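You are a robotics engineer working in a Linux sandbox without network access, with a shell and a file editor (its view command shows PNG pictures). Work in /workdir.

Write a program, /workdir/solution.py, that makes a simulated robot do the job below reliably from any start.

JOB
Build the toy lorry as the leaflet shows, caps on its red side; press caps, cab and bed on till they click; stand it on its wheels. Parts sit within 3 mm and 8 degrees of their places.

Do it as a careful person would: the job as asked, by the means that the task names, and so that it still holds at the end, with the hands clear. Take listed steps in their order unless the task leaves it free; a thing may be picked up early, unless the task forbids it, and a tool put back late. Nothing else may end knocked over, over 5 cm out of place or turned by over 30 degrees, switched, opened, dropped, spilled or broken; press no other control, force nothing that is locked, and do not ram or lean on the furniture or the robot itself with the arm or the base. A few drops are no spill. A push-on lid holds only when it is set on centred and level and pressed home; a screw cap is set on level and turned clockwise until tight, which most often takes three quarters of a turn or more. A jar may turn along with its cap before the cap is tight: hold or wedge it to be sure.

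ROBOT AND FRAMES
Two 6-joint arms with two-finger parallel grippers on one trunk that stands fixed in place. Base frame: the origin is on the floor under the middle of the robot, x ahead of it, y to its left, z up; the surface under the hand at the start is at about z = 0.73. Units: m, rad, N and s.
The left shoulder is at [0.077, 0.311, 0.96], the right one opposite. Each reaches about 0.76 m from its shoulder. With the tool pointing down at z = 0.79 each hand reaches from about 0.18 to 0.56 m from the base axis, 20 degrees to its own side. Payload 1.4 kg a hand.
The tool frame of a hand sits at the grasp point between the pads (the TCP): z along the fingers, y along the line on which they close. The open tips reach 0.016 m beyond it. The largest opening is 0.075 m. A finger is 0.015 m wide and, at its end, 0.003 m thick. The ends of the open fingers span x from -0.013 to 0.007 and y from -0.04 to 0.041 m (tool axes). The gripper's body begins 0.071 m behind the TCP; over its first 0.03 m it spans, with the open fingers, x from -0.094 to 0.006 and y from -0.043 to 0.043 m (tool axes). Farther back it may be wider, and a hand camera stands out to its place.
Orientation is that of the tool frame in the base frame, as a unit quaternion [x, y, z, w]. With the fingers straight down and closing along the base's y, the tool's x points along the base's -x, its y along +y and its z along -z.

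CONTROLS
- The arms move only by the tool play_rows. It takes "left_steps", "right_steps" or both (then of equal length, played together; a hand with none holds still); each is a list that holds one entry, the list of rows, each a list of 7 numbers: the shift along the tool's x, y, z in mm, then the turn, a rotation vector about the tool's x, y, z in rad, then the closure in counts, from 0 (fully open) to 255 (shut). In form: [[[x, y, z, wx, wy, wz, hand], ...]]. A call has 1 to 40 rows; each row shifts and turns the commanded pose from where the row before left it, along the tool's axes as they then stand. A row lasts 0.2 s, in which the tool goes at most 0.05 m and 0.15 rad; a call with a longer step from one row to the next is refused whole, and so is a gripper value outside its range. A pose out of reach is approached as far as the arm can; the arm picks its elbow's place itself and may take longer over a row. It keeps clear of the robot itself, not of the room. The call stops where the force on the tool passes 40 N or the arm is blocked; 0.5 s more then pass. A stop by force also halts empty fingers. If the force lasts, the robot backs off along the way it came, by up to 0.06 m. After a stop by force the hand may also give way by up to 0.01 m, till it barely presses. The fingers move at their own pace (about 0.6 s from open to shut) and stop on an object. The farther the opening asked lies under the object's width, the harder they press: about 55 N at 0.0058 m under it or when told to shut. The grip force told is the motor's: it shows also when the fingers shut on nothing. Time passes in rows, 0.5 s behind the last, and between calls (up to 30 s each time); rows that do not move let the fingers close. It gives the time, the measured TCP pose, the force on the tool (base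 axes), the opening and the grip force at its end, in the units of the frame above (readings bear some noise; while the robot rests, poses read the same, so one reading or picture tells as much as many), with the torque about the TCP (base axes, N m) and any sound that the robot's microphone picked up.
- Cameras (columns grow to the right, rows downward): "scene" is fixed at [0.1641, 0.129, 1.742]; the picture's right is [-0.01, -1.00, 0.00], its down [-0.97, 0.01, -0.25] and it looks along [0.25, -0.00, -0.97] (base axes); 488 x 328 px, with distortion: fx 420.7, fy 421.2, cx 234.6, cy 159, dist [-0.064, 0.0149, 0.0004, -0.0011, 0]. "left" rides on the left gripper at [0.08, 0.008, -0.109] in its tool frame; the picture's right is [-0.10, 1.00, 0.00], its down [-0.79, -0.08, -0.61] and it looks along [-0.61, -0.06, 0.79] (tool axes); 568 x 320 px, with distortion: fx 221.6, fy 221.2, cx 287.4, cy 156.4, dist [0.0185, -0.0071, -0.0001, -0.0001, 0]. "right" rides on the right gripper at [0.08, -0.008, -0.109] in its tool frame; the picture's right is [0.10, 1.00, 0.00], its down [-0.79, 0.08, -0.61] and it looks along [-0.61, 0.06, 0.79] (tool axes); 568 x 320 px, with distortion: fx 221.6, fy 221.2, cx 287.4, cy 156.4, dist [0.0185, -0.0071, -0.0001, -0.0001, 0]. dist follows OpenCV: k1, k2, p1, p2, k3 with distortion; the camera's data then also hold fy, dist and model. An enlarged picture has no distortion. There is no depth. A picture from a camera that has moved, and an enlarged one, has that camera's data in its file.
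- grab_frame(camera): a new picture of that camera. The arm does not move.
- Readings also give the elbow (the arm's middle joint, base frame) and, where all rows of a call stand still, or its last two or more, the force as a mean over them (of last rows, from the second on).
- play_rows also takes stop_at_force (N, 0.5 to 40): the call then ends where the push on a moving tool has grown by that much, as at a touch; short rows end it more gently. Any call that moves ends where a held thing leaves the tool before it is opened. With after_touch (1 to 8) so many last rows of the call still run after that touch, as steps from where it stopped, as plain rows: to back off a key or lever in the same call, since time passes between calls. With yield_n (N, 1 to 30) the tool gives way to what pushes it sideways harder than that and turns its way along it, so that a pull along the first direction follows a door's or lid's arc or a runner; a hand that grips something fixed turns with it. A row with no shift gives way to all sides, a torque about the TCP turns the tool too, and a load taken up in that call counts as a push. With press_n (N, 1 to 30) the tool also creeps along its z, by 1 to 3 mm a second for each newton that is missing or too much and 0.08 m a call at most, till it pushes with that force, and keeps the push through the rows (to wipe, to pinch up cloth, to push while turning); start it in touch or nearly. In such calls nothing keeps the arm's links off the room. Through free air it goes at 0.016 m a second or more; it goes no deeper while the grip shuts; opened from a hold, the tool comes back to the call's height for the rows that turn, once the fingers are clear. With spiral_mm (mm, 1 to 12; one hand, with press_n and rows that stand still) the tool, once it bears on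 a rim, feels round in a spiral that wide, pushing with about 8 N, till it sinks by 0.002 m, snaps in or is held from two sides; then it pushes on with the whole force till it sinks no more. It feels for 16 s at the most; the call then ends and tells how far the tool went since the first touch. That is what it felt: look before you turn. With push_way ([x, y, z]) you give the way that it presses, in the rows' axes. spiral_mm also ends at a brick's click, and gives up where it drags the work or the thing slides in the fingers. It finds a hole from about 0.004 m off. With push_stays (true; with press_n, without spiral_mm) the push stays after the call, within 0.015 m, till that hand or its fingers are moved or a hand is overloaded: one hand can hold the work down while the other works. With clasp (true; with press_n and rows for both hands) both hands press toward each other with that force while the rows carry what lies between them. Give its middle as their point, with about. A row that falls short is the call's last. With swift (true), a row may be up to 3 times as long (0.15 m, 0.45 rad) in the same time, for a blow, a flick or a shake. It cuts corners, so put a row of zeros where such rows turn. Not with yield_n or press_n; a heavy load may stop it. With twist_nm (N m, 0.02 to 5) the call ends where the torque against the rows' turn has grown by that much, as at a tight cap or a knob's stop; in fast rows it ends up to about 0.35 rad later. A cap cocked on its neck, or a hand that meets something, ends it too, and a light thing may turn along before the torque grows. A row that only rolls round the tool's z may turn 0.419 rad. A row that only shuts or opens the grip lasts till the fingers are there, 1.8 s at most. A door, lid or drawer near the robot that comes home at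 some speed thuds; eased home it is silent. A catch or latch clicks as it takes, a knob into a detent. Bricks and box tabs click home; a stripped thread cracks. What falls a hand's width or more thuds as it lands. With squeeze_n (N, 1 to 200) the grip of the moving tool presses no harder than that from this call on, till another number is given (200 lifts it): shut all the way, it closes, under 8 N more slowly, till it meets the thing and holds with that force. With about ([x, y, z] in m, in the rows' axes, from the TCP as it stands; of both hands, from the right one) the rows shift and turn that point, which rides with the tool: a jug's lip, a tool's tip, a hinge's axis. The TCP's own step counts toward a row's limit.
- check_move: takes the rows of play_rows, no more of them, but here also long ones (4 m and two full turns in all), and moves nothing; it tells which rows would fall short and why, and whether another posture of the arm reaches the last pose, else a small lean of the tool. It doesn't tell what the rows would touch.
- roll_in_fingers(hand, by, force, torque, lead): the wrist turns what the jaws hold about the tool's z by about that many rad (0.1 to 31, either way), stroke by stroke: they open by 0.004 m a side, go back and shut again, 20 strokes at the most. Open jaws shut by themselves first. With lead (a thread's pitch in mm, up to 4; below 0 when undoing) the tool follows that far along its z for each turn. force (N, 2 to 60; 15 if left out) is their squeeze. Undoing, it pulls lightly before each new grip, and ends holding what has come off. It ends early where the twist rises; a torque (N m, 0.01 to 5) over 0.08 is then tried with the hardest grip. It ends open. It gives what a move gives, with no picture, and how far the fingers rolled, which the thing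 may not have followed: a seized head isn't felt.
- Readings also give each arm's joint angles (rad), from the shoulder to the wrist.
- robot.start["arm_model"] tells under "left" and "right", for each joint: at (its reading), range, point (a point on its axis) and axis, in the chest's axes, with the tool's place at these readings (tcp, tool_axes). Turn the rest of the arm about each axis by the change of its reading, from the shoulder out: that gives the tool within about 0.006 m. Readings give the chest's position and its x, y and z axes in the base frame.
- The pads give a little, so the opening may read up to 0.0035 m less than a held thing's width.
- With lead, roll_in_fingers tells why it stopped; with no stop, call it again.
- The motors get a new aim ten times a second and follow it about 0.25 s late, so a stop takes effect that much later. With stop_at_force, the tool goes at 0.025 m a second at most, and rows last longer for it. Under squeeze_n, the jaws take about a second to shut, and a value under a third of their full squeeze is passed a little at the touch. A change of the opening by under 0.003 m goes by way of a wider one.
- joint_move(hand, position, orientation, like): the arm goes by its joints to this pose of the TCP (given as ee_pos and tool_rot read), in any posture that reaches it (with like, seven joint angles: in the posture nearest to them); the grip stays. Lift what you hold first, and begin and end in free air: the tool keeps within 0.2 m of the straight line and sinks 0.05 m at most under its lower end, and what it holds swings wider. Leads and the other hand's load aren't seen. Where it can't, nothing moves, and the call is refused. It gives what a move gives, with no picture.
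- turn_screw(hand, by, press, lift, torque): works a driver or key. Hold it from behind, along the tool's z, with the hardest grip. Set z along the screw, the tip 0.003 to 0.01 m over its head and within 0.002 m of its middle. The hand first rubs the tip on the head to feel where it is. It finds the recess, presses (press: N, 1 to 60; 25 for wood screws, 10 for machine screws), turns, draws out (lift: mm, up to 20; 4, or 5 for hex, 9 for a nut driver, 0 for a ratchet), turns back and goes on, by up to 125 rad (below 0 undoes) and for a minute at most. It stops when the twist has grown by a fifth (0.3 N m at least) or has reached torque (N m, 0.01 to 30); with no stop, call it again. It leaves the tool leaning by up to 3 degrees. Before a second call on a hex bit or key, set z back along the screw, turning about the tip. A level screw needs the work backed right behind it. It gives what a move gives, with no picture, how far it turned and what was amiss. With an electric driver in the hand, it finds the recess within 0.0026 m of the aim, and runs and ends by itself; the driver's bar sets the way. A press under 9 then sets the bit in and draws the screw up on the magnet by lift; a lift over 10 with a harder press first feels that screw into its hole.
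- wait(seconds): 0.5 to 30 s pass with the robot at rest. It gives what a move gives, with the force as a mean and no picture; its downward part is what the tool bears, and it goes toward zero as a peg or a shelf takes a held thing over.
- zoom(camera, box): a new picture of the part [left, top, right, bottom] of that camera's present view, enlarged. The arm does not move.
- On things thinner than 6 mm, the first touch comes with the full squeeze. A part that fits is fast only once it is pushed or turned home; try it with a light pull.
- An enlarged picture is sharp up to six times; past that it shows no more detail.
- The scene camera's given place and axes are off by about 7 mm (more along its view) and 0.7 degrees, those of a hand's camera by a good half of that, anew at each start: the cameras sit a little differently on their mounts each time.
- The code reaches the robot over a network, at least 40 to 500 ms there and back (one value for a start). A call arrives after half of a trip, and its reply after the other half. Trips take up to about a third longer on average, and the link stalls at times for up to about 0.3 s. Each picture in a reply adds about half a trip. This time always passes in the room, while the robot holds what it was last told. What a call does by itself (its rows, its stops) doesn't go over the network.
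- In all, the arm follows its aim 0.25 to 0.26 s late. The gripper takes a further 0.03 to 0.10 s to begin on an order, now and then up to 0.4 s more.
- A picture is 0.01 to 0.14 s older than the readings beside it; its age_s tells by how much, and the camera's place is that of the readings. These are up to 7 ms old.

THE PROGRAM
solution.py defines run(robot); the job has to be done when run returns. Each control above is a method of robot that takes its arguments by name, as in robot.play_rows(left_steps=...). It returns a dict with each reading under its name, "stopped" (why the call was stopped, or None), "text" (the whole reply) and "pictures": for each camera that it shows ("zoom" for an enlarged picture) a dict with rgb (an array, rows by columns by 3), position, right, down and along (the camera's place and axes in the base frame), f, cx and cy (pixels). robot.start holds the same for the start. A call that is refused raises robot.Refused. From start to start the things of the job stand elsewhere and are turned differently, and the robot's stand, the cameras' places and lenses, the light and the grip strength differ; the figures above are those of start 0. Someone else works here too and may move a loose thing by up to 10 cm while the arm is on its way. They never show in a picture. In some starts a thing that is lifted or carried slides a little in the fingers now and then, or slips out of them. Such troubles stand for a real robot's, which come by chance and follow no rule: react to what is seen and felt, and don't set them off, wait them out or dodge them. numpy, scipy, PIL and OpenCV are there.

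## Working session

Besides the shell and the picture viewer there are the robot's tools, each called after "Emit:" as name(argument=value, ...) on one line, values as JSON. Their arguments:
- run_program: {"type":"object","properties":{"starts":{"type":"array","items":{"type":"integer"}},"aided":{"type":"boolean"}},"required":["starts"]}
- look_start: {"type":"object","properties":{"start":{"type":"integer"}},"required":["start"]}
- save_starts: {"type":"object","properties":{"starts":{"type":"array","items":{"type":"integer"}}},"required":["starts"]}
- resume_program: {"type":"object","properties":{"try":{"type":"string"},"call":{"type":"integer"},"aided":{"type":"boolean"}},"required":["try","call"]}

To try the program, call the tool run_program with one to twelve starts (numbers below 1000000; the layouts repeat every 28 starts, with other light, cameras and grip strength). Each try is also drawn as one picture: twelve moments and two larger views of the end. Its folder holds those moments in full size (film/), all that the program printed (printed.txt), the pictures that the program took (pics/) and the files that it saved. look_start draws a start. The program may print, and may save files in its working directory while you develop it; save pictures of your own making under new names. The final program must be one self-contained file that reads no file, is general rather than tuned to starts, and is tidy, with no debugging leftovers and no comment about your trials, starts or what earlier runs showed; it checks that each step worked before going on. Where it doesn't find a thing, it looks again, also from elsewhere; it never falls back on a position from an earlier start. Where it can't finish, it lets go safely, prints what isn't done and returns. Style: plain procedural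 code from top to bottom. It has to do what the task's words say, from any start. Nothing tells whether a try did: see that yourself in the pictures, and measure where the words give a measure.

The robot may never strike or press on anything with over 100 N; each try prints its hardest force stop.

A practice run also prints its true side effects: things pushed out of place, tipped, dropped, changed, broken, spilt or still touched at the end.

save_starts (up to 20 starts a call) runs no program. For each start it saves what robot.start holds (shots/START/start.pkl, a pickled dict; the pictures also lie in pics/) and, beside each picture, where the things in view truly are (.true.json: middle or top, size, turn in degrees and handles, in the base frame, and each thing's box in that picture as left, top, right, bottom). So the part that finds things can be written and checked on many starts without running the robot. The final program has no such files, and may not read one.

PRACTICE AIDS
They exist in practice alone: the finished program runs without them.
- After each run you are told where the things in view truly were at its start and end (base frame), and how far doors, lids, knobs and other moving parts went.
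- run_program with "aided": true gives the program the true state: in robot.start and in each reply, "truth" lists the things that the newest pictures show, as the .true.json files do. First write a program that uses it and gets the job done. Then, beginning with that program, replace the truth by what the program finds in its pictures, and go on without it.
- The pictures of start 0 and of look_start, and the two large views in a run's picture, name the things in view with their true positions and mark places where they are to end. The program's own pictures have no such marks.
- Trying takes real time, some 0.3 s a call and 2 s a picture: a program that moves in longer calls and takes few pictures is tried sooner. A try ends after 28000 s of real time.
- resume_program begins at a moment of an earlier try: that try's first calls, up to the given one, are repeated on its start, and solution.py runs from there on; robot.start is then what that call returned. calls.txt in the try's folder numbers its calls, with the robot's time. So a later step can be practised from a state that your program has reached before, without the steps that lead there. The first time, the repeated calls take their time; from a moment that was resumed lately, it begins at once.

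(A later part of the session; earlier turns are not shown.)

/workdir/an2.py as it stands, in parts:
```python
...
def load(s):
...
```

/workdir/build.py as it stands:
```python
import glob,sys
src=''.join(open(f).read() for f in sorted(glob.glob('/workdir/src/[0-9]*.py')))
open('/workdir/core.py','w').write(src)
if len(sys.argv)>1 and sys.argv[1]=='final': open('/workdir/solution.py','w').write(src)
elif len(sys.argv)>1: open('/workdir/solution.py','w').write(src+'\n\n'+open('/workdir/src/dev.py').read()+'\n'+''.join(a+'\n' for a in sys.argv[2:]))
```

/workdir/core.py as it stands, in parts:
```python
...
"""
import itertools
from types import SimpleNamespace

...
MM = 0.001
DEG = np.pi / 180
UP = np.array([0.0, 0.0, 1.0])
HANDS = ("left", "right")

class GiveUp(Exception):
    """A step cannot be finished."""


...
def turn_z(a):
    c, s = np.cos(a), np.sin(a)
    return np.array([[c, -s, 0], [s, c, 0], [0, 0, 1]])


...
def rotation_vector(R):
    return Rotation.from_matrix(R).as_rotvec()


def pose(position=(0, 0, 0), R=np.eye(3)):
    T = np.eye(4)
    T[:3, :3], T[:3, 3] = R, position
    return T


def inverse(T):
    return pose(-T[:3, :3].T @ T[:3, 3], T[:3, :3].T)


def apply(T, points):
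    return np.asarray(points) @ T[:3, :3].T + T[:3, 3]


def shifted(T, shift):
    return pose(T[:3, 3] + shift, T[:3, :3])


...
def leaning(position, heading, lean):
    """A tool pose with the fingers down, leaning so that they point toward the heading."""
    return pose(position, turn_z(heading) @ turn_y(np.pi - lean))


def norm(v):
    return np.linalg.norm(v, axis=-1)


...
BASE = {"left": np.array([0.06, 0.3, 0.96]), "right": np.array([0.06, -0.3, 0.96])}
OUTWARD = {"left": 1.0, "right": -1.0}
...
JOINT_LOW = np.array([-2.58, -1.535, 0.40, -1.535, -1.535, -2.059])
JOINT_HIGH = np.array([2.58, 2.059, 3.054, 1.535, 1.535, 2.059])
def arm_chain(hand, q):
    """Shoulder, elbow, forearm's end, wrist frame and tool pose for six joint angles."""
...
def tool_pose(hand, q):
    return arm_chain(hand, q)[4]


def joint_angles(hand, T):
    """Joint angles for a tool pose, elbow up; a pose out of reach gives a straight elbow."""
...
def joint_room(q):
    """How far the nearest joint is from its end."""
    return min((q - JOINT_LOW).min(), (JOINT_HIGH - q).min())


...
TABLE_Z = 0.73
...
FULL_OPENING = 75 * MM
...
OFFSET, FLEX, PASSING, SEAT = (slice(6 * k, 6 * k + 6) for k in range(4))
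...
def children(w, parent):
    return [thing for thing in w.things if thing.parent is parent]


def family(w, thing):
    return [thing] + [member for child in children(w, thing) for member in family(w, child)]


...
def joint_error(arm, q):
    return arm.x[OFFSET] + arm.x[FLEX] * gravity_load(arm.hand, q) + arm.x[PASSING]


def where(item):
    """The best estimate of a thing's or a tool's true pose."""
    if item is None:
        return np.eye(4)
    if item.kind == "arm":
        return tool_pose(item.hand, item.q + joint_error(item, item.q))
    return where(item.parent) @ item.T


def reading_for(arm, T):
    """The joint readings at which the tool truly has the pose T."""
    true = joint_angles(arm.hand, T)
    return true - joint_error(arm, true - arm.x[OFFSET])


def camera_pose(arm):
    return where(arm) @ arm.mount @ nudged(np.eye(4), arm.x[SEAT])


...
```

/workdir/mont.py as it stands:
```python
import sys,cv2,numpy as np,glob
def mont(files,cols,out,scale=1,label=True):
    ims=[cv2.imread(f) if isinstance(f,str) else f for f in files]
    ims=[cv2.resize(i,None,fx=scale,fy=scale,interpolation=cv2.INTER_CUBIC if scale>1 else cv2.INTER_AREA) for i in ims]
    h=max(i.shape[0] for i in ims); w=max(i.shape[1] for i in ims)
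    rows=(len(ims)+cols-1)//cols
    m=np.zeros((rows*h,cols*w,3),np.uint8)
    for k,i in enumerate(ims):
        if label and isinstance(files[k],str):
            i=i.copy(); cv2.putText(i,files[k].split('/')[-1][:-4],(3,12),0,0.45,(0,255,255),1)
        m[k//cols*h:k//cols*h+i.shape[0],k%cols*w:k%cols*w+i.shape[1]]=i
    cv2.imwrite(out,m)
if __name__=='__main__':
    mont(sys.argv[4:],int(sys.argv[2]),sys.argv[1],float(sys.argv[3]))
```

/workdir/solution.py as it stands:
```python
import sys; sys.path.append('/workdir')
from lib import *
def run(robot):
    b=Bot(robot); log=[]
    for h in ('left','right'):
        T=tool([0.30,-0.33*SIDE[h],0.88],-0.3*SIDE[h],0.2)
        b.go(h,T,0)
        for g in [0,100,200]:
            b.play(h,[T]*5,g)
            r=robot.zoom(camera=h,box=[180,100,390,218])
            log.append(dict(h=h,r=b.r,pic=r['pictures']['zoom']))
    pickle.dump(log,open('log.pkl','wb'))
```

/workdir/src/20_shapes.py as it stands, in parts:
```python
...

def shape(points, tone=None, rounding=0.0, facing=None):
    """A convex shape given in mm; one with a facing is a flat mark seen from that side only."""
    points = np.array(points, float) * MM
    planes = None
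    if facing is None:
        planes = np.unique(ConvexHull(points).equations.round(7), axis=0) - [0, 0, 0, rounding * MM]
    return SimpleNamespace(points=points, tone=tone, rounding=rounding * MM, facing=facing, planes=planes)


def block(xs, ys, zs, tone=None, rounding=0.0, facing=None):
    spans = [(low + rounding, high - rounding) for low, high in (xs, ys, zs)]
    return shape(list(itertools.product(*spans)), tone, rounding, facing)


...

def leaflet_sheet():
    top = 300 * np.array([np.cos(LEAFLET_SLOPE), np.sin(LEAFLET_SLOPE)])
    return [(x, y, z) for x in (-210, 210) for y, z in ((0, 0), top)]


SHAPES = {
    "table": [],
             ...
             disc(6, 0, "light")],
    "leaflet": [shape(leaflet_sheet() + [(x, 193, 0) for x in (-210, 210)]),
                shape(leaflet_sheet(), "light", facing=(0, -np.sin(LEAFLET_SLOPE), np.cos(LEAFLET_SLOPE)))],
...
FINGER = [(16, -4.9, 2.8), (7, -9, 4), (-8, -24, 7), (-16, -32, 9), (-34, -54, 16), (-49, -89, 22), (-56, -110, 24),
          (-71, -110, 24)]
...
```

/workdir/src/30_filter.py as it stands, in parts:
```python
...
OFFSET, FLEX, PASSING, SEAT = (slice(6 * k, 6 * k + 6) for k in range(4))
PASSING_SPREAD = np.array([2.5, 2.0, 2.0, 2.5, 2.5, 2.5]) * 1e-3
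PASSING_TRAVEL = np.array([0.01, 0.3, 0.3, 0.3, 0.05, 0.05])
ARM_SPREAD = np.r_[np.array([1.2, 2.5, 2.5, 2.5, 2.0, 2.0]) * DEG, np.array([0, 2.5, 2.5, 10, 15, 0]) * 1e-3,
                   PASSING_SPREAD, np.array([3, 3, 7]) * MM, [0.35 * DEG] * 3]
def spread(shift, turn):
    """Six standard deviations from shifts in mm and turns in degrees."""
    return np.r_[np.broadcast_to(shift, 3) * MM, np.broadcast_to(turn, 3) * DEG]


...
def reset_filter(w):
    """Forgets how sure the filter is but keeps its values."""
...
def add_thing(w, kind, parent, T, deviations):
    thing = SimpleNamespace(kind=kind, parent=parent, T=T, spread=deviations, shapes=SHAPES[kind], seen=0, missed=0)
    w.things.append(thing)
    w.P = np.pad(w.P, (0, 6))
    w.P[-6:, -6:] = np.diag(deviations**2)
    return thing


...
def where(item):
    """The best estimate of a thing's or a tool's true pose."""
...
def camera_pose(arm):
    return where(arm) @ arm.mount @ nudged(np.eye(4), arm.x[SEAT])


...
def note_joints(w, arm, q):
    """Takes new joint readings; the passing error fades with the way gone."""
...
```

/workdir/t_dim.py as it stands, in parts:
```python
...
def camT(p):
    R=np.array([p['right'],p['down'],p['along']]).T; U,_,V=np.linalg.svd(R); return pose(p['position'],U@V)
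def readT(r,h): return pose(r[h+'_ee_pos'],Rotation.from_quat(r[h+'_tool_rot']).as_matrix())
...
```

```bash
cd /workdir
python3 - <<'E'
p='/workdir/src/30_filter.py'; s=open(p).read()
s=s.replace("PASSING_SPREAD = np.array([2.5, 2.0, 2.0, 2.5, 2.5, 2.5]) * 1e-3","PASSING_SPREAD = np.array([3.0, 3.0, 3.0, 3.5, 3.5, 3.5]) * 1e-3")
s=s.replace("np.array([0, 2.5, 2.5, 10, 15, 0]) * 1e-3","np.array([0, 2, 3.5, 10, 10, 0]) * 1e-3")
open(p,'w').write(s)
E
cat > src/50_motion.py <<'E'


# ---------------------------------------------------------------- moving an arm
# The joints are soft: each trails its aim by its friction, so aims are set relative to the readings.

FRICTION_LAG = np.array([4, 11, 9, 7, 7, 7]) * 1e-3
LONGEST_LEAD = FRICTION_LAG + 0.03


def reading_pose(reply, hand):
    return pose(reply[hand + "_ee_pos"], Rotation.from_quat(reply[hand + "_tool_rot"]).as_matrix())


def take_readings(w, reply):
    for hand, arm in w.arms.items():
        note_joints(w, arm, joint_angles(hand, reading_pose(reply, hand)))
        arm.opening, arm.force = reply[hand + "_width"], np.array(reply[hand + "_contact_force"])


def play(w, arm, aims, **options):
    """Plays one row for each of these joint aims and gives the last reply."""
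    poses = [tool_pose(arm.hand, q) for q in [arm.aim] + list(aims)]
    steps = [inverse(a) @ b for a, b in zip(poses, poses[1:])]
    rows = [[*(step[:3, 3] / MM).tolist(), *rotation_vector(step[:3, :3]).tolist(), arm.closure] for step in steps]
    for first in range(0, len(rows), 40):
        reply = w.robot.play_rows(**{arm.hand + "_steps": [rows[first:first + 40]]}, **options)
        take_readings(w, reply)
        if reply["stopped"]:
            break
    arm.aim = arm.q if reply["stopped"] or "press_n" in options else aims[-1]
    return reply


def between(hand, a, b, stride):
    """Joint angles from after a up to b, so spaced that the tool goes at most stride from one to the next."""
    poses = [tool_pose(hand, q) for q in np.linspace(a, b, 7)]
    fastest = np.max([[norm(d[:3]), norm(d[3:])] for d in map(difference, poses[1:], poses)], 0)
    return list(np.linspace(a, b, 2 + int(6 * max(fastest / (stride, 0.13))))[1:])


def follow(w, arm, places, stride=40 * MM, **options):
    """Leads the joint readings through these places."""
    aims, last = [arm.aim], arm.q
    lead = np.clip(arm.aim - arm.q, -LONGEST_LEAD, LONGEST_LEAD)
    for place in places:
        way = np.where(abs(place - last) > 1e-3, np.sign(place - last), arm.way)
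        lead = lead + 0.7 * (way - arm.way) * FRICTION_LAG
        aims += between(arm.hand, aims[-1], place + lead, stride)
        arm.way, last = way, place
    return play(w, arm, aims[1:], **options)


def set_opening(w, arm, opening):
    arm.closure = int(np.clip(round(255 * (1 - opening / FULL_OPENING)), 0, 255))
    return play(w, arm, [arm.aim] * 2)
E
cat > src/60_looking.py <<'E'


# ---------------------------------------------------------------- finding things


def picture(w, arm, about=None):
    """A view from the arm's camera, enlarged on the given points."""
    size = np.array(arm.lens["rgb"].shape[1::-1], float)
    corner, span = np.zeros(2), size
    if about is not None:
        seen = apply(inverse(camera_pose(arm)), about)
        uv = seen[:, :2] / np.maximum(seen[:, 2:], 0.01) * arm.lens["f"] + (arm.lens["cx"], arm.lens["cy"])
        low, high = np.clip(uv.min(0), 0, size), np.clip(uv.max(0), 0, size)
        span = size * np.clip(max((high - low + 24) / size), 0.2, 1)
        corner = np.clip((low + high - span) / 2, 0, size - span)
    box = np.r_[corner, np.minimum(corner + span, size)].round(1).tolist()
    reply = w.robot.zoom(camera=arm.hand, box=box)
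    shot = reply["pictures"]["zoom"]
    take_readings(w, reply)
    return SimpleNamespace(arm=arm, q=arm.q, rgb=(shot["rgb"] * arm.gains).astype(np.float32), f=shot["f"],
                           centre=np.array([shot["cx"], shot["cy"]]) - 0.5, opening=arm.opening)
E
cat > src/90_run.py <<'E'


def new_world(robot):
    w = SimpleNamespace(robot=robot, things=[], arms={}, P=np.zeros((48, 48)))
    for number, hand in enumerate(HANDS):
        lens = robot.start["pictures"][hand]
        tool = reading_pose(robot.start, hand)
        axes = Rotation.from_matrix(np.c_[lens["right"], lens["down"], lens["along"]]).as_matrix()
        q = joint_angles(hand, tool)
        w.arms[hand] = SimpleNamespace(kind="arm", hand=hand, x=np.zeros(24), rows=24 * number + np.arange(24),
                                       q=q, aim=q, way=np.zeros(6), closure=0, lens=lens, gains=np.ones(3),
                                       mount=inverse(tool) @ pose(lens["position"], axes))
    reset_filter(w)
    take_readings(w, robot.start)
    w.table = add_thing(w, "table", None, pose((0, 0, TABLE_Z)), spread(0, 0))
    add_thing(w, "stand", None, np.eye(4), spread(0, 0))
    return w
E
python3 build.py; python3 - <<'E'
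from t_dim import *
for s in range(14):
    st=pickle.load(open(f'shots/{s}/start.pkl','rb'))
    print(s,[ (st[h+'_ee_pos'],(inverse(readT(st,h))@camT(st['pictures'][h]))[:3,3].round(4).tolist(),(inverse(readT(st,h))@camT(st['pictures'][h]))[:3,2].round(3).tolist(),st['pictures'][h]['f']) for h in HANDS])
log=pickle.load(open('runs/010_start0/log.pkl','rb'))
for l in log[::3]: print(inverse(readT(l['r'],l['h']))@camT(l['pic']))
E
```

```text
0 [([0.335, 0.5149, 0.9517], [0.0796, 0.0082, -0.11], [-0.607, -0.062, 0.793], 221.6), ([0.3481, -0.1845, 0.9499], [0.0791, -0.0071, -0.11], [-0.607, 0.059, 0.792], 221.6)]
1 [([0.233, 0.494, 0.9841], [0.0801, 0.0086, -0.1097], [-0.61, -0.061, 0.79], 221.6), ([0.2672, -0.0476, 0.9813], [0.0785, -0.0073, -0.1101], [-0.609, 0.059, 0.791], 221.6)]
2 [([0.3833, 0.4348, 0.946], [0.0799, 0.0077, -0.11], [-0.61, -0.059, 0.79], 221.6), ([0.2845, -0.2728, 1.0248], [0.0807, -0.009, -0.1098], [-0.61, 0.061, 0.79], 221.6)]
3 [([0.3457, 0.1912, 0.9503], [0.0803, 0.0077, -0.11], [-0.61, -0.059, 0.79], 221.6), ([0.3157, -0.1059, 0.9506], [0.0809, -0.007, -0.1099], [-0.609, 0.06, 0.791], 221.6)]
4 [([0.3326, 0.5165, 0.9497], [0.0801, 0.0082, -0.1098], [-0.609, -0.06, 0.791], 221.6), ([0.3097, -0.1243, 0.9506], [0.0789, -0.0075, -0.1099], [-0.609, 0.06, 0.791], 221.6)]
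5 [([0.3091, 0.1176, 0.95], [0.0801, 0.0079, -0.1096], [-0.609, -0.058, 0.791], 221.6), ([0.2929, -0.1597, 1.0002], [0.0769, -0.0069, -0.1064], [-0.608, 0.061, 0.792], 221.6)]
6 [([0.3294, 0.2202, 0.9495], [0.0803, 0.008, -0.1099], [-0.608, -0.06, 0.792], 221.6), ([0.2622, -0.0828, 0.9906], [0.0805, -0.0064, -0.11], [-0.608, 0.059, 0.792], 221.6)]
7 [([0.2548, 0.4742, 0.974], [0.0797, 0.0082, -0.1096], [-0.609, -0.06, 0.791], 221.6), ([0.2613, -0.0809, 1.0107], [0.0792, -0.0082, -0.1098], [-0.607, 0.059, 0.793], 221.6)]
8 [([0.2909, 0.1659, 1.0219], [0.0803, 0.008, -0.1099], [-0.608, -0.06, 0.792], 221.6), ([0.3495, -0.4894, 0.9499], [0.0793, -0.0067, -0.1102], [-0.607, 0.059, 0.792], 221.6)]
9 [([0.2881, 0.1677, 0.982], [0.0806, 0.0078, -0.1098], [-0.61, -0.061, 0.79], 221.6), ([0.2622, -0.0707, 0.9912], [0.0812, -0.0071, -0.1099], [-0.609, 0.058, 0.791], 221.6)]
10 [([0.3184, 0.1025, 0.9854], [0.0797, 0.0079, -0.1093], [-0.609, -0.059, 0.791], 221.6), ([0.3154, -0.2372, 0.9967], [0.0793, -0.0075, -0.1098], [-0.609, 0.061, 0.791], 221.6)]
11 [([0.2861, 0.1732, 0.9923], [0.08, 0.0084, -0.1102], [-0.61, -0.061, 0.79], 221.6), ([0.3207, -0.0997, 0.9505], [0.0787, -0.0075, -0.11], [-0.61, 0.058, 0.79], 221.6)]
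12 [([0.3771, 0.1991, 0.9502], [0.0803, 0.0079, -0.1097], [-0.611, -0.06, 0.789], 221.6), ([0.3229, -0.0881, 0.95], [0.081, -0.0079, -0.11], [-0.609, 0.059, 0.791], 221.6)]
13 [([0.3494, 0.1866, 0.9501], [0.0799, 0.0081, -0.1099], [-0.609, -0.059, 0.791], 221.6), ([0.3186, -0.0976, 0.9508], [0.0787, -0.008, -0.1098], [-0.608, 0.06, 0.791], 221.6)]
[[-0.097 -0.787 -0.609  0.08 ]
 [ 0.995 -0.077 -0.059  0.008]
 [-0.    -0.612  0.791 -0.11 ]
 [ 0.     0.     0.     1.   ]]
[[ 0.099 -0.787 -0.609  0.079]
 [ 0.995  0.079  0.061 -0.007]
 [ 0.    -0.612  0.791 -0.11 ]
 [ 0.     0.     0.     1.   ]]
```

```bash
cd /workdir && python3 - <<'E'
p='/workdir/src/20_shapes.py'; s=open(p).read()
a=s.index("def shape("); b=s.index("def block(")
s=s[:a]+'''def shape(points, tone=None, rounding=0.0, facing=None):
    """A convex shape given in mm; one with a facing is a flat mark seen from that side only."""
    points = np.array(points, float) * MM
    planes = None
    if facing is None:
        planes = np.unique(ConvexHull(points).equations.round(7), axis=0) - [0, 0, 0, rounding * MM]
    return SimpleNamespace(points=points, tone=tone, rounding=rounding * MM, facing=facing, planes=planes,
                           middle=(points.max(0) + points.min(0)) / 2, half=np.ptp(points, axis=0) / 2 + rounding * MM,
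                           is_round=len(points) > 8)


'''+s[b:]
a=s.index("def leaflet_sheet"); b=s.index("SHAPES = {")
s=s[:a].rstrip()+"\n\n"+s[b:]
a=s.index('    "leaflet": [');b=s.index("}\nROUND")
s=s[:a]+'    "leaflet": [block((-210, 210), (0, 300), (-150, 0)), block((-210, 210), (0, 300), (0, 0), "light", facing=UP)],\n'+s[b:]
open(p,'w').write(s)
p='/workdir/src/10_geometry.py'; s=open(p).read()
s=s.replace("import itertools\n","import functools\nimport itertools\n")
open(p,'w').write(s)
p='/workdir/src/30_filter.py'; s=open(p).read()
s=s.replace('''def where(item):''','''def true_joints(arm):
    return arm.q + joint_error(arm, arm.q)


def where(item):''').replace("tool_pose(item.hand, item.q + joint_error(item, item.q))","tool_pose(item.hand, true_joints(item))")
a=s.index("def reading_for"); b=s.index("def camera_pose")
s=s[:a]+'''def reading_for(arm, true):
    """The joint readings at which the joints truly have these angles."""
    return true - joint_error(arm, true - arm.x[OFFSET])


'''+s[b:]
open(p,'w').write(s)
E
cat > src/55_room.py <<'E'


# ---------------------------------------------------------------- keeping clear of things
# The arm and its load are spheres (x, y, z, radius); all else is boxes with rounded upright edges.

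PARKED = np.array([0.6, 0.0, 1.6, 1.3, 0.0, 0.0])
ROOM_TO_TRAVEL, ROOM_TO_WORK, ROOM_TO_TOUCH = 22 * MM, 12 * MM, 2.5 * MM


@functools.lru_cache(None)
def hand_spheres(opening_mm):
    depths, backs, thicknesses = np.array(FINGER[::-1]).T
    spheres = []
    for z in (14.6, 10, 5, 0, -6, -12, -19, -27, -36, -46, -58):
        back, r = np.interp(z, depths, backs), np.interp(z, depths, thicknesses) / 2
        spheres += [(x, side * (opening_mm / 2 + r), z, r) for side in (-1, 1)
                    for x in np.linspace(7 - r, back + r, 3 if z > 0 else 6)]
    spheres += [(x, y, -84, 15) for x in np.linspace(-82, -6, 6) for y in np.linspace(-32, 32, 5)]
    spheres += [(-44, 0, z, 38) for z in (-115, -140)] + [(89, 0, -121, 29)]
    spheres += [(x, 0, -140 + 0.2 * x, 16) for x in (0, 20, 40, 60)]
    return np.array(spheres) * MM


def load_spheres(w, thing, T):
    """Points on a thing, and on all that sits on it, were it at the pose T."""
    spheres = []
    for member in family(w, thing):
        for s in member.shapes:
            grid = itertools.product(*[np.linspace(-h, h, 2 + int(h / (10 * MM))) for h in s.half])
            points = s.points[::1 + len(s.points) // 24] if s.is_round else s.middle + np.array(list(grid))
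            spheres += list(apply(T @ inverse(where(thing)) @ where(member), points))
    return np.pad(spheres, ((0, 0), (0, 1)))


def tool_spheres(w, arm):
    loads = [load_spheres(w, thing, thing.T) for thing in children(w, arm)]
    return np.vstack([hand_spheres(round(arm.opening / MM))] + loads)


def arm_spheres(hand, q, on_tool):
    shoulder, elbow, end, wrist, tool = arm_chain(hand, q)
    links = np.r_[np.linspace(elbow, end, 6), [wrist[:3, 3], (shoulder + elbow) / 2]]
    return np.r_[np.c_[links, np.full(len(links), 48 * MM)], np.c_[apply(tool, on_tool[:, :3]), on_tool[:, 3]]]


def obstacles(w, arm, room, near=(), without=()):
    """All that the arm can hit and the room to leave around it; the things in `near` need hardly any."""
    skipped = [id(member) for thing in children(w, arm) + list(without) for member in family(w, thing)]
    near = [id(member) for thing in near for member in family(w, thing)]
    boxes = [(pose((0, 0, TABLE_Z - 1)), (2, 2, 1), 0, ROOM_TO_TOUCH if near else room)]
    for thing in w.things:
        needed = ROOM_TO_TOUCH if id(thing) in near else room + (15 * MM if thing.kind == "leaflet" else 0)
        boxes += [(where(thing) @ pose(s.middle), s.half, s.half[0] * s.is_round, needed)
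                  for s in thing.shapes if s.planes is not None and id(thing) not in skipped]
    for other in w.arms.values():
        if other is not arm:
            bulk = np.array([(-44, 0, -80, 85), (0, 0, -10, 45), (80, 0, -121, 35)]) * MM
            boxes += [(pose(s[:3]), s[[3, 3, 3]], s[3], room) for s in arm_spheres(other.hand, true_joints(other), bulk)]
    poses, halves, corners, rooms = (np.array(column, float) for column in zip(*boxes))
    return SimpleNamespace(poses=poses, halves=halves[:, None], corners=corners[:, None], rooms=rooms)


def freedom(scene, spheres):
    """For each obstacle, the gap to the nearest sphere as a share of the room it should have."""
    out = abs((spheres[:, :3] - scene.poses[:, None, :3, 3]) @ scene.poses[:, :3, :3]) - scene.halves
    x, y, z = out[..., 0] + scene.corners, out[..., 1] + scene.corners, out[..., 2]
    side = np.hypot(np.maximum(x, 0), np.maximum(y, 0)) + np.minimum(np.maximum(x, y), 0) - scene.corners
    gaps = np.hypot(np.maximum(side, 0), np.maximum(z, 0)) + np.minimum(np.maximum(side, z), 0)
    return (gaps - spheres[:, 3]).min(1) / scene.rooms


def ways_out(hand, q):
    """Lists of joint angles that lead from q up into free air."""
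    T = tool_pose(hand, q)
    inward = -turn_z(q[0])[:, 0]
    steps = [0.05 * UP, 0.1 * UP, 0.06 * UP + 0.05 * inward, -0.06 * T[:3, 2], 0.12 * UP + 0.1 * inward]
    raised = [np.clip(joint_angles(hand, shifted(T, step)), JOINT_LOW + 0.04, JOINT_HIGH - 0.04) for step in steps]
    tucked = np.r_[q[0], PARKED[1:3], np.clip(q[1:4].sum() - PARKED[1:3].sum(), -1.3, 1.3), q[4:]]
    return [[]] + [[r] for r in raised] + [[r, tucked] for r in raised[:4]]


def travel(w, arm, goal):
    """Takes the arm through free air to these true joint angles, by the shortest route that leaves room."""
    scene, on_tool, start = obstacles(w, arm, ROOM_TO_TRAVEL), tool_spheres(w, arm), true_joints(arm)
    ends = [(arm_spheres(arm.hand, q, on_tool[:1])[-1, :3], freedom(scene, arm_spheres(arm.hand, q, on_tool)))
            for q in (start, goal)]

    @functools.lru_cache(None)
    def lack(a, b):
        worst = 0
        for q in between(arm.hand, np.array(a), np.array(b), 20 * MM):
            spheres = arm_spheres(arm.hand, q, on_tool)
            wanted = np.min([free - 0.1 + norm(spheres[8, :3] - place) / 0.2 for place, free in ends], 0)
            worst = max(worst, (np.minimum(wanted, 1) - freedom(scene, spheres)).max())
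            if worst > 0.7:
                return np.inf
        return worst

    routes = [[start] + out + back[::-1] + [goal]
              for out in ways_out(arm.hand, start) for back in ways_out(arm.hand, goal)]
    _, route = cheapest([(norm(np.diff(route, axis=0)).sum(), route) for route in routes],
                        lambda route: 20 * max(lack(tuple(a), tuple(b)) for a, b in zip(route, route[1:])))
    if route is None:
        raise Setback(f"the {arm.hand} arm finds no free way")
    reply = follow(w, arm, [reading_for(arm, q) for q in route[1:]], stop_if_lost=True)
    return reply


def cheapest(options, further):
    """The lowest total cost and its item, among (cost, item) pairs whose further cost takes time to work out."""
    best = (np.inf, None)
    for cost, item in sorted(options, key=lambda option: option[0]):
        if cost >= best[0]:
            break
        cost += further(item)
        if cost < best[0]:
            best = (cost, item)
    return best


def park(w, arm):
    goal = PARKED * [OUTWARD[arm.hand], 1, 1, 1, 1, 1]
    if norm(true_joints(arm) - goal) > 0.2:
        travel(w, arm, goal)
E
sed -i 's/    reply = follow(w, arm, \[reading_for(arm, q) for q in route\[1:\]\], stop_if_lost=True)/    follow(w, arm, [reading_for(arm, q) for q in route[1:]])/; /^    return reply$/d' src/55_room.py
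python3 - <<'E'
p='/workdir/src/10_geometry.py'; s=open(p).read()
s=s.replace('''class GiveUp(Exception):
    """A step cannot be finished."""
''','''class Setback(Exception):
    """An attempt at a step has failed."""
''')
open(p,'w').write(s)
E
cat > src/dev.py <<'E'
import pickle
np.set_printoptions(precision=3, suppress=True, linewidth=200)
E
cat > p_survey.py <<'E'
def run(robot):
    w=new_world(robot); log=[]
    def shot(arm,about=None,tag=''):
        v=picture(w,arm,about); log.append(dict(h=arm.hand,q=v.q,rgb=v.rgb.astype(np.uint8),f=v.f,centre=v.centre,opening=v.opening,tag=tag,mount=arm.mount))
    for arm in w.arms.values(): park(w,arm)
    for h,arm in w.arms.items():
        for k,(sw,r,z,lean,turn) in enumerate([(0,.22,.97,-10,0),(-40,.25,.99,-10,0),(-65,.33,1.0,-12,0),(-35,.38,.97,-5,0),(-5,.38,.97,-5,0),(28,.33,.97,-8,0)]):
            a=sw*DEG*OUTWARD[h]; p=BASE[h]+r*turn_z(a)[:,0]; p[2]=z
            q=joint_angles(h,leaning(p,a,lean*DEG))
            if joint_room(q)<0.05: print(h,k,q)
            travel(w,arm,q)
            if k==0:
                shot(arm,apply(where(arm),np.array([(7,y,z) for y in(-55,55) for z in (24,-30)])*MM),'fingers'); set_opening(w,arm,0)
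            shot(arm)
        park(w,arm)
    pickle.dump(log,open('log.pkl','wb'))
E
python3 build.py dev "$(cat p_survey.py)"; python3 - <<'E'
from core import *
for sw,r,z,lean,turn in [(0,.22,.97,-10,0),(-40,.25,.99,-10,0),(-65,.33,1.0,-12,0),(-35,.38,.97,-5,0),(-5,.38,.97,-5,0),(28,.33,.97,-8,0)]:
    a=sw*DEG; p=BASE['left']+r*turn_z(a)[:,0]; p[2]=z; print(joint_angles('left',leaning(p,a,lean*DEG)).round(2))
print(tool_pose('left',PARKED).round(2))
E
```

```text
[ 0.    0.13  1.77  1.41 -0.    0.  ]
[-0.7   0.24  1.56  1.52  0.   -0.  ]
[-1.13  0.63  0.96  1.75 -0.   -0.  ]
[-0.61  0.74  0.87  1.62  0.   -0.  ]
[-0.09  0.74  0.87  1.62 -0.    0.  ]
[ 0.49  0.54  1.21  1.53 -0.    0.  ]
[[-0.8  -0.56  0.2   0.29]
 [-0.55  0.83  0.14  0.46]
 [-0.24  0.   -0.97  1.03]
 [ 0.    0.    0.    1.  ]]
```

```bash
cd /workdir && cat > p_survey.py <<'E'
def run(robot):
    w=new_world(robot); log=[]
    def shot(arm,about=None,tag=''):
        v=picture(w,arm,about); log.append(dict(h=arm.hand,q=v.q,rgb=v.rgb.astype(np.uint8),f=v.f,centre=v.centre,opening=v.opening,tag=tag,mount=arm.mount))
    for arm in w.arms.values(): park(w,arm)
    for h,arm in w.arms.items():
        for k,(sw,far) in enumerate([(5,0),(-38,0),(-58,1),(-30,1),(-2,1),(28,1)]):
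            q=np.r_[sw*DEG*OUTWARD[h],(0.55,1.15,1.42) if far else (0.1,1.8,1.42),0,0]
            travel(w,arm,q)
            if k==0:
                shot(arm,apply(where(arm),np.array([(7,y,z) for y in(-55,55) for z in (24,-30)])*MM),'fingers'); set_opening(w,arm,0)
            shot(arm)
        park(w,arm)
    pickle.dump(log,open('log.pkl','wb'))
E
python3 build.py dev "$(cat p_survey.py)"
```

```text
(no output)
```

Emit:
run_program(starts=[0,8,11])

```text
start 0: the program crashed; ended at 6 s after 4 calls; force stops 0; side effects: none; picture: runs/011_start0/film.png
truly, at the start (base frame, m): lorry chassis middle [0.557, -0.081, 0.742], turned -95.0 degrees; steel axle middle [0.5, 0.115, 0.799], turned -90.0 degrees; toy wheel middle [0.386, 0.287, 0.737], turned 50.0 degrees; short spacer middle [0.525, 0.187, 0.737], turned 155.0 degrees; toy wheel middle [0.464, 0.497, 0.737], turned -38.0 degrees; short spacer middle [0.331, 0.445, 0.737], turned -121.0 degrees; steel axle middle [0.5, 0.005, 0.799], turned -90.0 degrees; toy wheel middle [0.284, 0.368, 0.737], turned -120.0 degrees; short spacer middle [0.548, 0.253, 0.737], turned 114.0 degrees; toy wheel middle [0.39, 0.05, 0.737], turned -10.0 degrees; short spacer middle [0.293, 0.287, 0.737], turned 14.0 degrees; red cap middle [0.235, -0.123, 0.737], turned -151.0 degrees; red cap middle [0.47, -0.187, 0.737], turned 27.0 degrees; lorry cab middle [0.334, 0.167, 0.755], turned -44.0 degrees; load bed middle [0.321, -0.043, 0.744], turned -25.0 degrees
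truly, at the end (base frame, m): lorry chassis middle [0.557, -0.081, 0.742], turned -95.0 degrees; steel axle middle [0.5, 0.115, 0.799], turned -90.0 degrees; toy wheel middle [0.386, 0.287, 0.737], turned 50.0 degrees; short spacer middle [0.525, 0.187, 0.737], turned 155.0 degrees; toy wheel middle [0.464, 0.497, 0.737], turned -38.0 degrees; short spacer middle [0.331, 0.445, 0.737], turned -121.0 degrees; steel axle middle [0.5, 0.005, 0.799], turned -90.0 degrees; toy wheel middle [0.284, 0.368, 0.737], turned -120.0 degrees; short spacer middle [0.548, 0.253, 0.737], turned 114.0 degrees; toy wheel middle [0.39, 0.05, 0.737], turned -10.0 degrees; short spacer middle [0.293, 0.287, 0.737], turned 14.0 degrees; red cap middle [0.235, -0.123, 0.737], turned -151.0 degrees; red cap middle [0.47, -0.187, 0.737], turned 27.0 degrees; lorry cab middle [0.334, 0.167, 0.755], turned -44.0 degrees; load bed middle [0.321, -0.043, 0.744], turned -25.0 degrees
Traceback (most recent call last):
  File "solution.py", line 831, in run
    shot(arm,apply(where(arm),np.array([(7,y,z) for y in(-55,55) for z in (24,-30)])*MM),'fingers'); set_opening(w,arm,0)
    ~~~~^^^^^^^^^^^^^^^^^^^^^^^^^^^^^^^^^^^^^^^^^^^^^^^^^^^^^^^^^^^^^^^^^^^^^^^^^^^^^^^^^^^^^^^^^^^
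  File "solution.py", line 824, in shot
    v=picture(w,arm,about); log.append(dict(h=arm.hand,q=v.q,rgb=v.rgb.astype(np.uint8),f=v.f,centre=v.centre,opening=v.opening,tag=tag,mount=arm.mount))
  File "solution.py", line 796, in picture
    take_readings(w, reply)
    ~~~~~~~~~~~~~^^^^^^^^^^
  File "solution.py", line 615, in take_readings
    note_joints(w, arm, joint_angles(hand, reading_pose(reply, hand)))
                                           ~~~~~~~~~~~~^^^^^^^^^^^^^
  File "solution.py", line 610, in reading_pose
    return pose(reply[hand + "_ee_pos"], Rotation.from_quat(reply[hand + "_tool_rot"]).as_matrix())
                ~~~~~^^^^^^^^^^^^^^^^^^
KeyError: 'left_ee_pos'

start 8: the program crashed; ended at 7 s after 4 calls; force stops 0; side effects: none; picture: runs/011_start8/film.png
truly, at the start (base frame, m): lorry chassis middle [0.499, -0.071, 0.742], turned -164.0 degrees; steel axle middle [0.65, 0.065, 0.799], turned -90.0 degrees; toy wheel middle [0.583, 0.233, 0.737], turned 107.0 degrees; short spacer middle [0.416, 0.414, 0.737], turned 90.0 degrees; toy wheel middle [0.726, 0.086, 0.737], turned -104.0 degrees; short spacer middle [0.46, 0.24, 0.737], turned -13.0 degrees; steel axle middle [0.65, -0.045, 0.799], turned -90.0 degrees; toy wheel middle [0.471, 0.093, 0.737], turned 16.0 degrees; short spacer middle [0.51, 0.182, 0.737], turned 107.0 degrees; toy wheel middle [0.46, 0.309, 0.737], turned -50.0 degrees; short spacer middle [0.599, 0.161, 0.737], turned -140.0 degrees; red cap middle [0.413, 0.066, 0.737], turned 79.0 degrees; red cap middle [0.583, -0.171, 0.737], turned -178.0 degrees; lorry cab middle [0.44, -0.457, 0.755], turned -149.0 degrees; load bed middle [0.519, -0.28, 0.744], turned 21.0 degrees
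truly, at the end (base frame, m): lorry chassis middle [0.499, -0.071, 0.742], turned -164.0 degrees; steel axle middle [0.65, 0.065, 0.799], turned -90.0 degrees; toy wheel middle [0.583, 0.233, 0.737], turned 107.0 degrees; short spacer middle [0.416, 0.414, 0.737], turned 90.0 degrees; toy wheel middle [0.726, 0.086, 0.737], turned -104.0 degrees; short spacer middle [0.46, 0.24, 0.737], turned -13.0 degrees; steel axle middle [0.65, -0.045, 0.799], turned -90.0 degrees; toy wheel middle [0.471, 0.093, 0.737], turned 16.0 degrees; short spacer middle [0.51, 0.182, 0.737], turned 107.0 degrees; toy wheel middle [0.46, 0.309, 0.737], turned -50.0 degrees; short spacer middle [0.599, 0.161, 0.737], turned -140.0 degrees; red cap middle [0.413, 0.066, 0.737], turned 79.0 degrees; red cap middle [0.583, -0.171, 0.737], turned -178.0 degrees; lorry cab middle [0.44, -0.457, 0.755], turned -149.0 degrees; load bed middle [0.519, -0.28, 0.744], turned 21.0 degrees
Traceback (most recent call last):
  File "solution.py", line 831, in run
    shot(arm,apply(where(arm),np.array([(7,y,z) for y in(-55,55) for z in (24,-30)])*MM),'fingers'); set_opening(w,arm,0)
    ~~~~^^^^^^^^^^^^^^^^^^^^^^^^^^^^^^^^^^^^^^^^^^^^^^^^^^^^^^^^^^^^^^^^^^^^^^^^^^^^^^^^^^^^^^^^^^^
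  File "solution.py", line 824, in shot
    v=picture(w,arm,about); log.append(dict(h=arm.hand,q=v.q,rgb=v.rgb.astype(np.uint8),f=v.f,centre=v.centre,opening=v.opening,tag=tag,mount=arm.mount))
  File "solution.py", line 796, in picture
    take_readings(w, reply)
    ~~~~~~~~~~~~~^^^^^^^^^^
  File "solution.py", line 615, in take_readings
    note_joints(w, arm, joint_angles(hand, reading_pose(reply, hand)))
                                           ~~~~~~~~~~~~^^^^^^^^^^^^^
  File "solution.py", line 610, in reading_pose
    return pose(reply[hand + "_ee_pos"], Rotation.from_quat(reply[hand + "_tool_rot"]).as_matrix())
                ~~~~~^^^^^^^^^^^^^^^^^^
KeyError: 'left_ee_pos'

start 11: the program crashed; ended at 7 s after 4 calls; force stops 0; side effects: none; picture: runs/011_start11/film.png
truly, at the start (base frame, m): lorry chassis middle [0.375, 0.002, 0.742], turned 58.0 degrees; steel axle middle [0.555, 0.081, 0.799], turned -45.0 degrees; toy wheel middle [0.511, -0.23, 0.737], turned -128.0 degrees; short spacer middle [0.548, 0.162, 0.737], turned 88.0 degrees; toy wheel middle [0.213, 0.19, 0.737], turned -145.0 degrees; steel axle middle [0.633, 0.004, 0.799], turned -45.0 degrees; toy wheel middle [0.406, -0.121, 0.737], turned -105.0 degrees; short spacer middle [0.456, 0.124, 0.737], turned 170.0 degrees; toy wheel middle [0.337, 0.134, 0.737], turned 64.0 degrees; short spacer middle [0.369, 0.333, 0.737], turned 176.0 degrees; red cap middle [0.697, -0.33, 0.737], turned 163.0 degrees; red cap middle [0.629, -0.099, 0.737], turned -18.0 degrees; lorry cab middle [0.508, -0.025, 0.755], turned -22.0 degrees; load bed middle [0.775, -0.241, 0.744], turned 60.0 degrees
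truly, at the end (base frame, m): lorry chassis middle [0.375, 0.002, 0.742], turned 58.0 degrees; steel axle middle [0.555, 0.081, 0.799], turned -45.0 degrees; toy wheel middle [0.511, -0.23, 0.737], turned -128.0 degrees; short spacer middle [0.548, 0.162, 0.737], turned 88.0 degrees; toy wheel middle [0.213, 0.19, 0.737], turned -145.0 degrees; steel axle middle [0.633, 0.004, 0.799], turned -45.0 degrees; toy wheel middle [0.406, -0.121, 0.737], turned -105.0 degrees; short spacer middle [0.456, 0.124, 0.737], turned 170.0 degrees; toy wheel middle [0.337, 0.134, 0.737], turned 64.0 degrees; short spacer middle [0.369, 0.333, 0.737], turned 176.0 degrees; red cap middle [0.697, -0.33, 0.737], turned 163.0 degrees; red cap middle [0.629, -0.099, 0.737], turned -18.0 degrees; lorry cab middle [0.508, -0.025, 0.755], turned -22.0 degrees; load bed middle [0.775, -0.241, 0.744], turned 60.0 degrees; small enamel tin middle [0.389, 0.658, 0.766], turned -45.0 degrees
Traceback (most recent call last):
  File "solution.py", line 831, in run
    shot(arm,apply(where(arm),np.array([(7,y,z) for y in(-55,55) for z in (24,-30)])*MM),'fingers'); set_opening(w,arm,0)
    ~~~~^^^^^^^^^^^^^^^^^^^^^^^^^^^^^^^^^^^^^^^^^^^^^^^^^^^^^^^^^^^^^^^^^^^^^^^^^^^^^^^^^^^^^^^^^^^
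  File "solution.py", line 824, in shot
    v=picture(w,arm,about); log.append(dict(h=arm.hand,q=v.q,rgb=v.rgb.astype(np.uint8),f=v.f,centre=v.centre,opening=v.opening,tag=tag,mount=arm.mount))
  File "solution.py", line 796, in picture
    take_readings(w, reply)
    ~~~~~~~~~~~~~^^^^^^^^^^
  File "solution.py", line 615, in take_readings
    note_joints(w, arm, joint_angles(hand, reading_pose(reply, hand)))
                                           ~~~~~~~~~~~~^^^^^^^^^^^^^
  File "solution.py", line 610, in reading_pose
    return pose(reply[hand + "_ee_pos"], Rotation.from_quat(reply[hand + "_tool_rot"]).as_matrix())
                ~~~~~^^^^^^^^^^^^^^^^^^
KeyError: 'left_ee_pos'
```

```bash
cd /workdir && python3 - <<'E'
p='/workdir/src/60_looking.py'; s=open(p).read()
s=s.replace('''    reply = w.robot.zoom(camera=arm.hand, box=box)
    shot = reply["pictures"]["zoom"]
    take_readings(w, reply)
''','''    shot = w.robot.zoom(camera=arm.hand, box=box)["pictures"]["zoom"]
    note_joints(w, arm, joint_angles(arm.hand, picture_pose(shot) @ inverse(arm.mount)))
''')
s=s.replace('''def picture(w''','''def picture_pose(shot):
    return pose(shot["position"], Rotation.from_matrix(np.c_[shot["right"], shot["down"], shot["along"]]).as_matrix())


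def picture(w''')
open(p,'w').write(s)
E
cat > src/90_run.py <<'E'


def new_world(robot):
    w = SimpleNamespace(robot=robot, things=[], arms={}, P=np.zeros((48, 48)))
    at_rest = robot.wait(seconds=2)
    for number, hand in enumerate(HANDS):
        lens, tool = robot.grab_frame(camera=hand)["pictures"][hand], reading_pose(at_rest, hand)
        q = joint_angles(hand, tool)
        w.arms[hand] = SimpleNamespace(kind="arm", hand=hand, x=np.zeros(24), rows=24 * number + np.arange(24),
                                       q=q, aim=q, way=np.zeros(6), closure=0, lens=lens, gains=np.ones(3),
                                       mount=inverse(tool) @ picture_pose(lens))
    reset_filter(w)
    take_readings(w, at_rest)
    w.table = add_thing(w, "table", None, pose((0, 0, TABLE_Z)), spread(0, 0))
    add_thing(w, "stand", None, np.eye(4), spread(0, 0))
    return w
E
python3 build.py dev "$(cat p_survey.py)"
```

```text
(no output)
```

Emit:
run_program(starts=[0])

```text
start 0: the program ran to its end; ended at 37 s after 35 calls; force stops 0; side effects: none; picture: runs/012_start0/film.png
truly, at the start (base frame, m): lorry chassis middle [0.557, -0.081, 0.742], turned -95.0 degrees; steel axle middle [0.5, 0.115, 0.799], turned -90.0 degrees; toy wheel middle [0.386, 0.287, 0.737], turned 50.0 degrees; short spacer middle [0.525, 0.187, 0.737], turned 155.0 degrees; toy wheel middle [0.464, 0.497, 0.737], turned -38.0 degrees; short spacer middle [0.331, 0.445, 0.737], turned -121.0 degrees; steel axle middle [0.5, 0.005, 0.799], turned -90.0 degrees; toy wheel middle [0.284, 0.368, 0.737], turned -120.0 degrees; short spacer middle [0.548, 0.253, 0.737], turned 114.0 degrees; toy wheel middle [0.39, 0.05, 0.737], turned -10.0 degrees; short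 spacer middle [0.293, 0.287, 0.737], turned 14.0 degrees; red cap middle [0.235, -0.123, 0.737], turned -151.0 degrees; red cap middle [0.47, -0.187, 0.737], turned 27.0 degrees; lorry cab middle [0.334, 0.167, 0.755], turned -44.0 degrees; load bed middle [0.321, -0.043, 0.744], turned -25.0 degrees
truly, at the end (base frame, m): lorry chassis middle [0.557, -0.081, 0.742], turned -95.0 degrees; steel axle middle [0.5, 0.115, 0.799], turned -90.0 degrees; toy wheel middle [0.386, 0.287, 0.737], turned 50.0 degrees; short spacer middle [0.525, 0.187, 0.737], turned 155.0 degrees; toy wheel middle [0.464, 0.497, 0.737], turned -38.0 degrees; short spacer middle [0.331, 0.445, 0.737], turned -121.0 degrees; steel axle middle [0.5, 0.005, 0.799], turned -90.0 degrees; toy wheel middle [0.284, 0.368, 0.737], turned -120.0 degrees; short spacer middle [0.548, 0.253, 0.737], turned 114.0 degrees; toy wheel middle [0.39, 0.05, 0.737], turned -10.0 degrees; short spacer middle [0.293, 0.287, 0.737], turned 14.0 degrees; red cap middle [0.235, -0.123, 0.737], turned -151.0 degrees; red cap middle [0.47, -0.187, 0.737], turned 27.0 degrees; lorry cab middle [0.334, 0.167, 0.755], turned -44.0 degrees; load bed middle [0.321, -0.043, 0.744], turned -25.0 degrees
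```

```bash
cd /workdir && python3 - <<'E'
import pickle
from mont import mont
log=pickle.load(open('runs/012_start0/log.pkl','rb'))
mont([l['rgb'][:,:,::-1].copy() for l in log if not l['tag']],3,'v/m.png')
E
```

```text
(no output)
```

View /workdir/v/m.png

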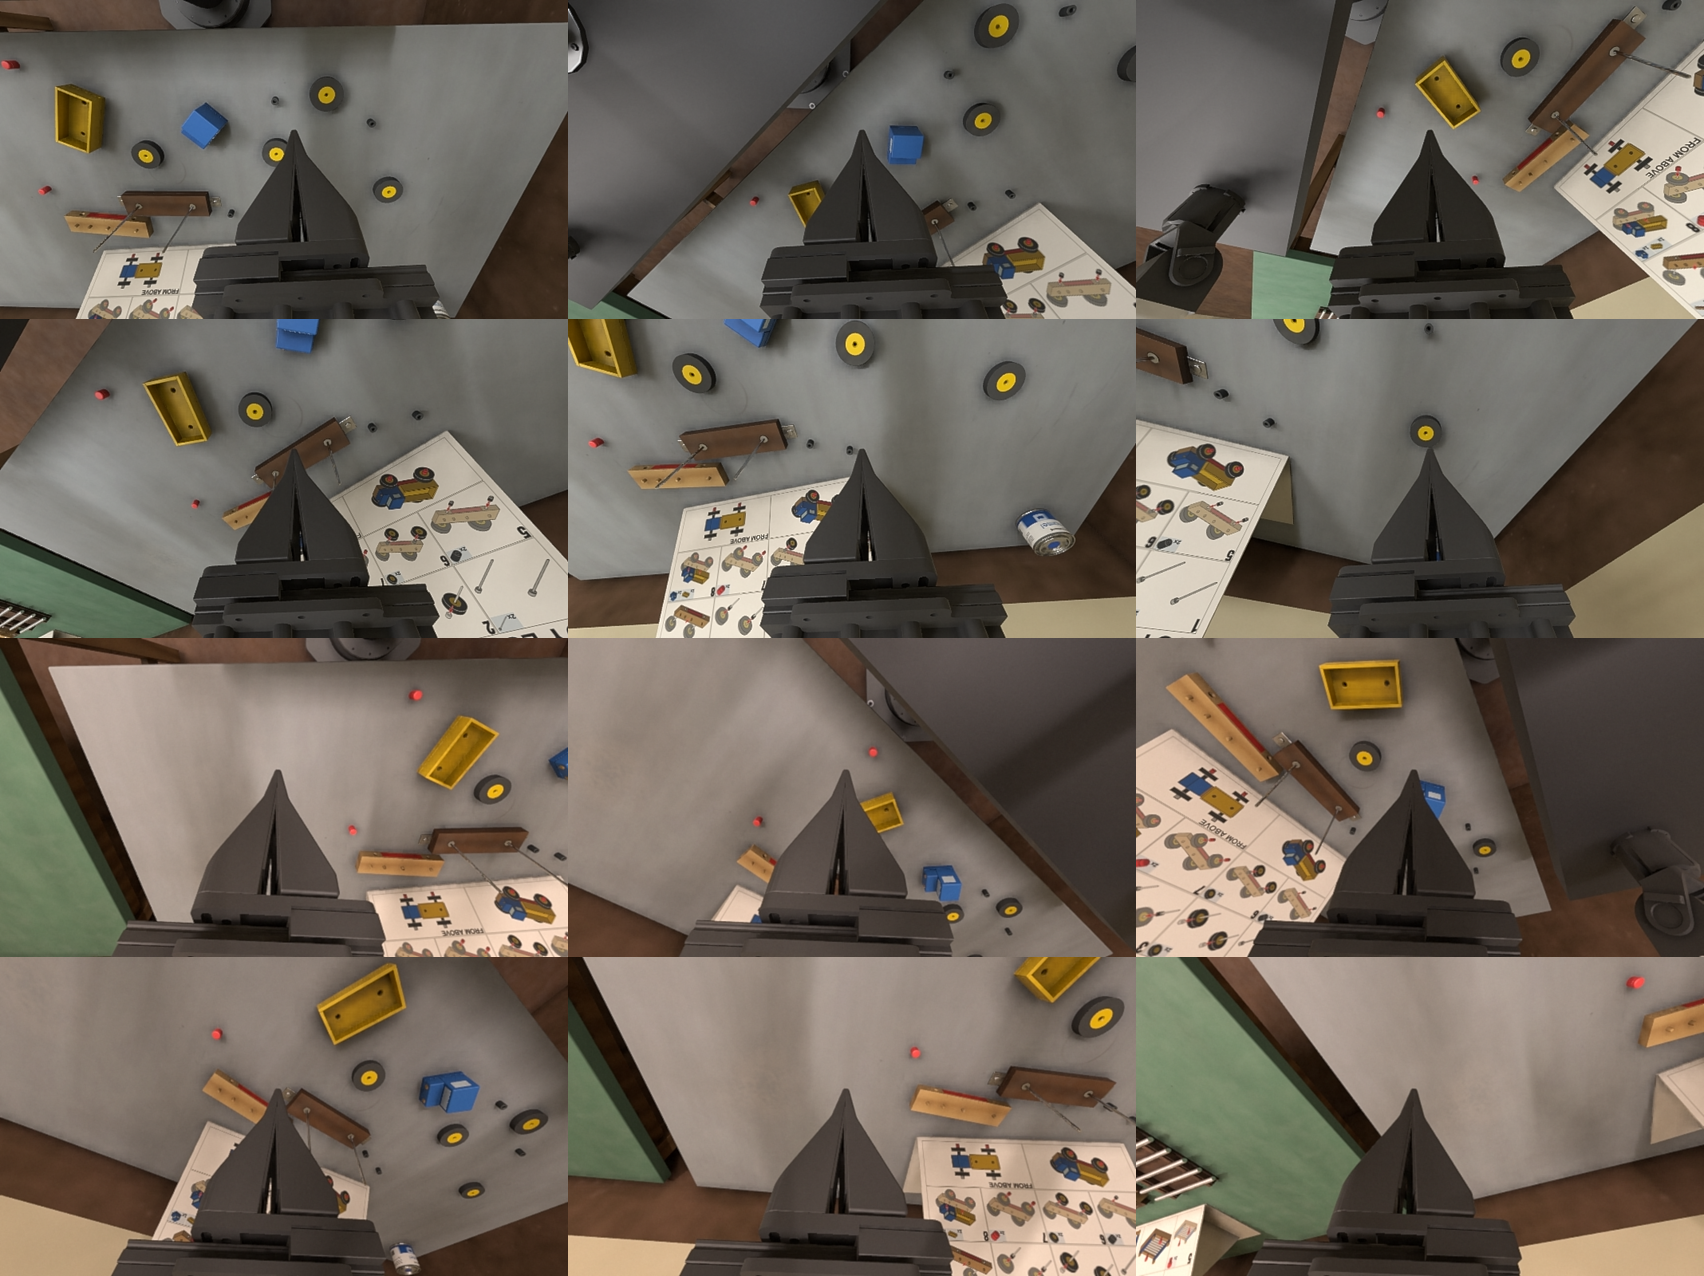

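```bash
cd /workdir && sed -i 's/\[(5,0),(-38,0),(-58,1),(-30,1),(-2,1),(28,1)\]/[(12,0),(-22,0),(-55,1),(-28,1),(-2,1),(24,1)]/' p_survey.py && python3 build.py dev "$(cat p_survey.py)"
```

```text
(no output)
```

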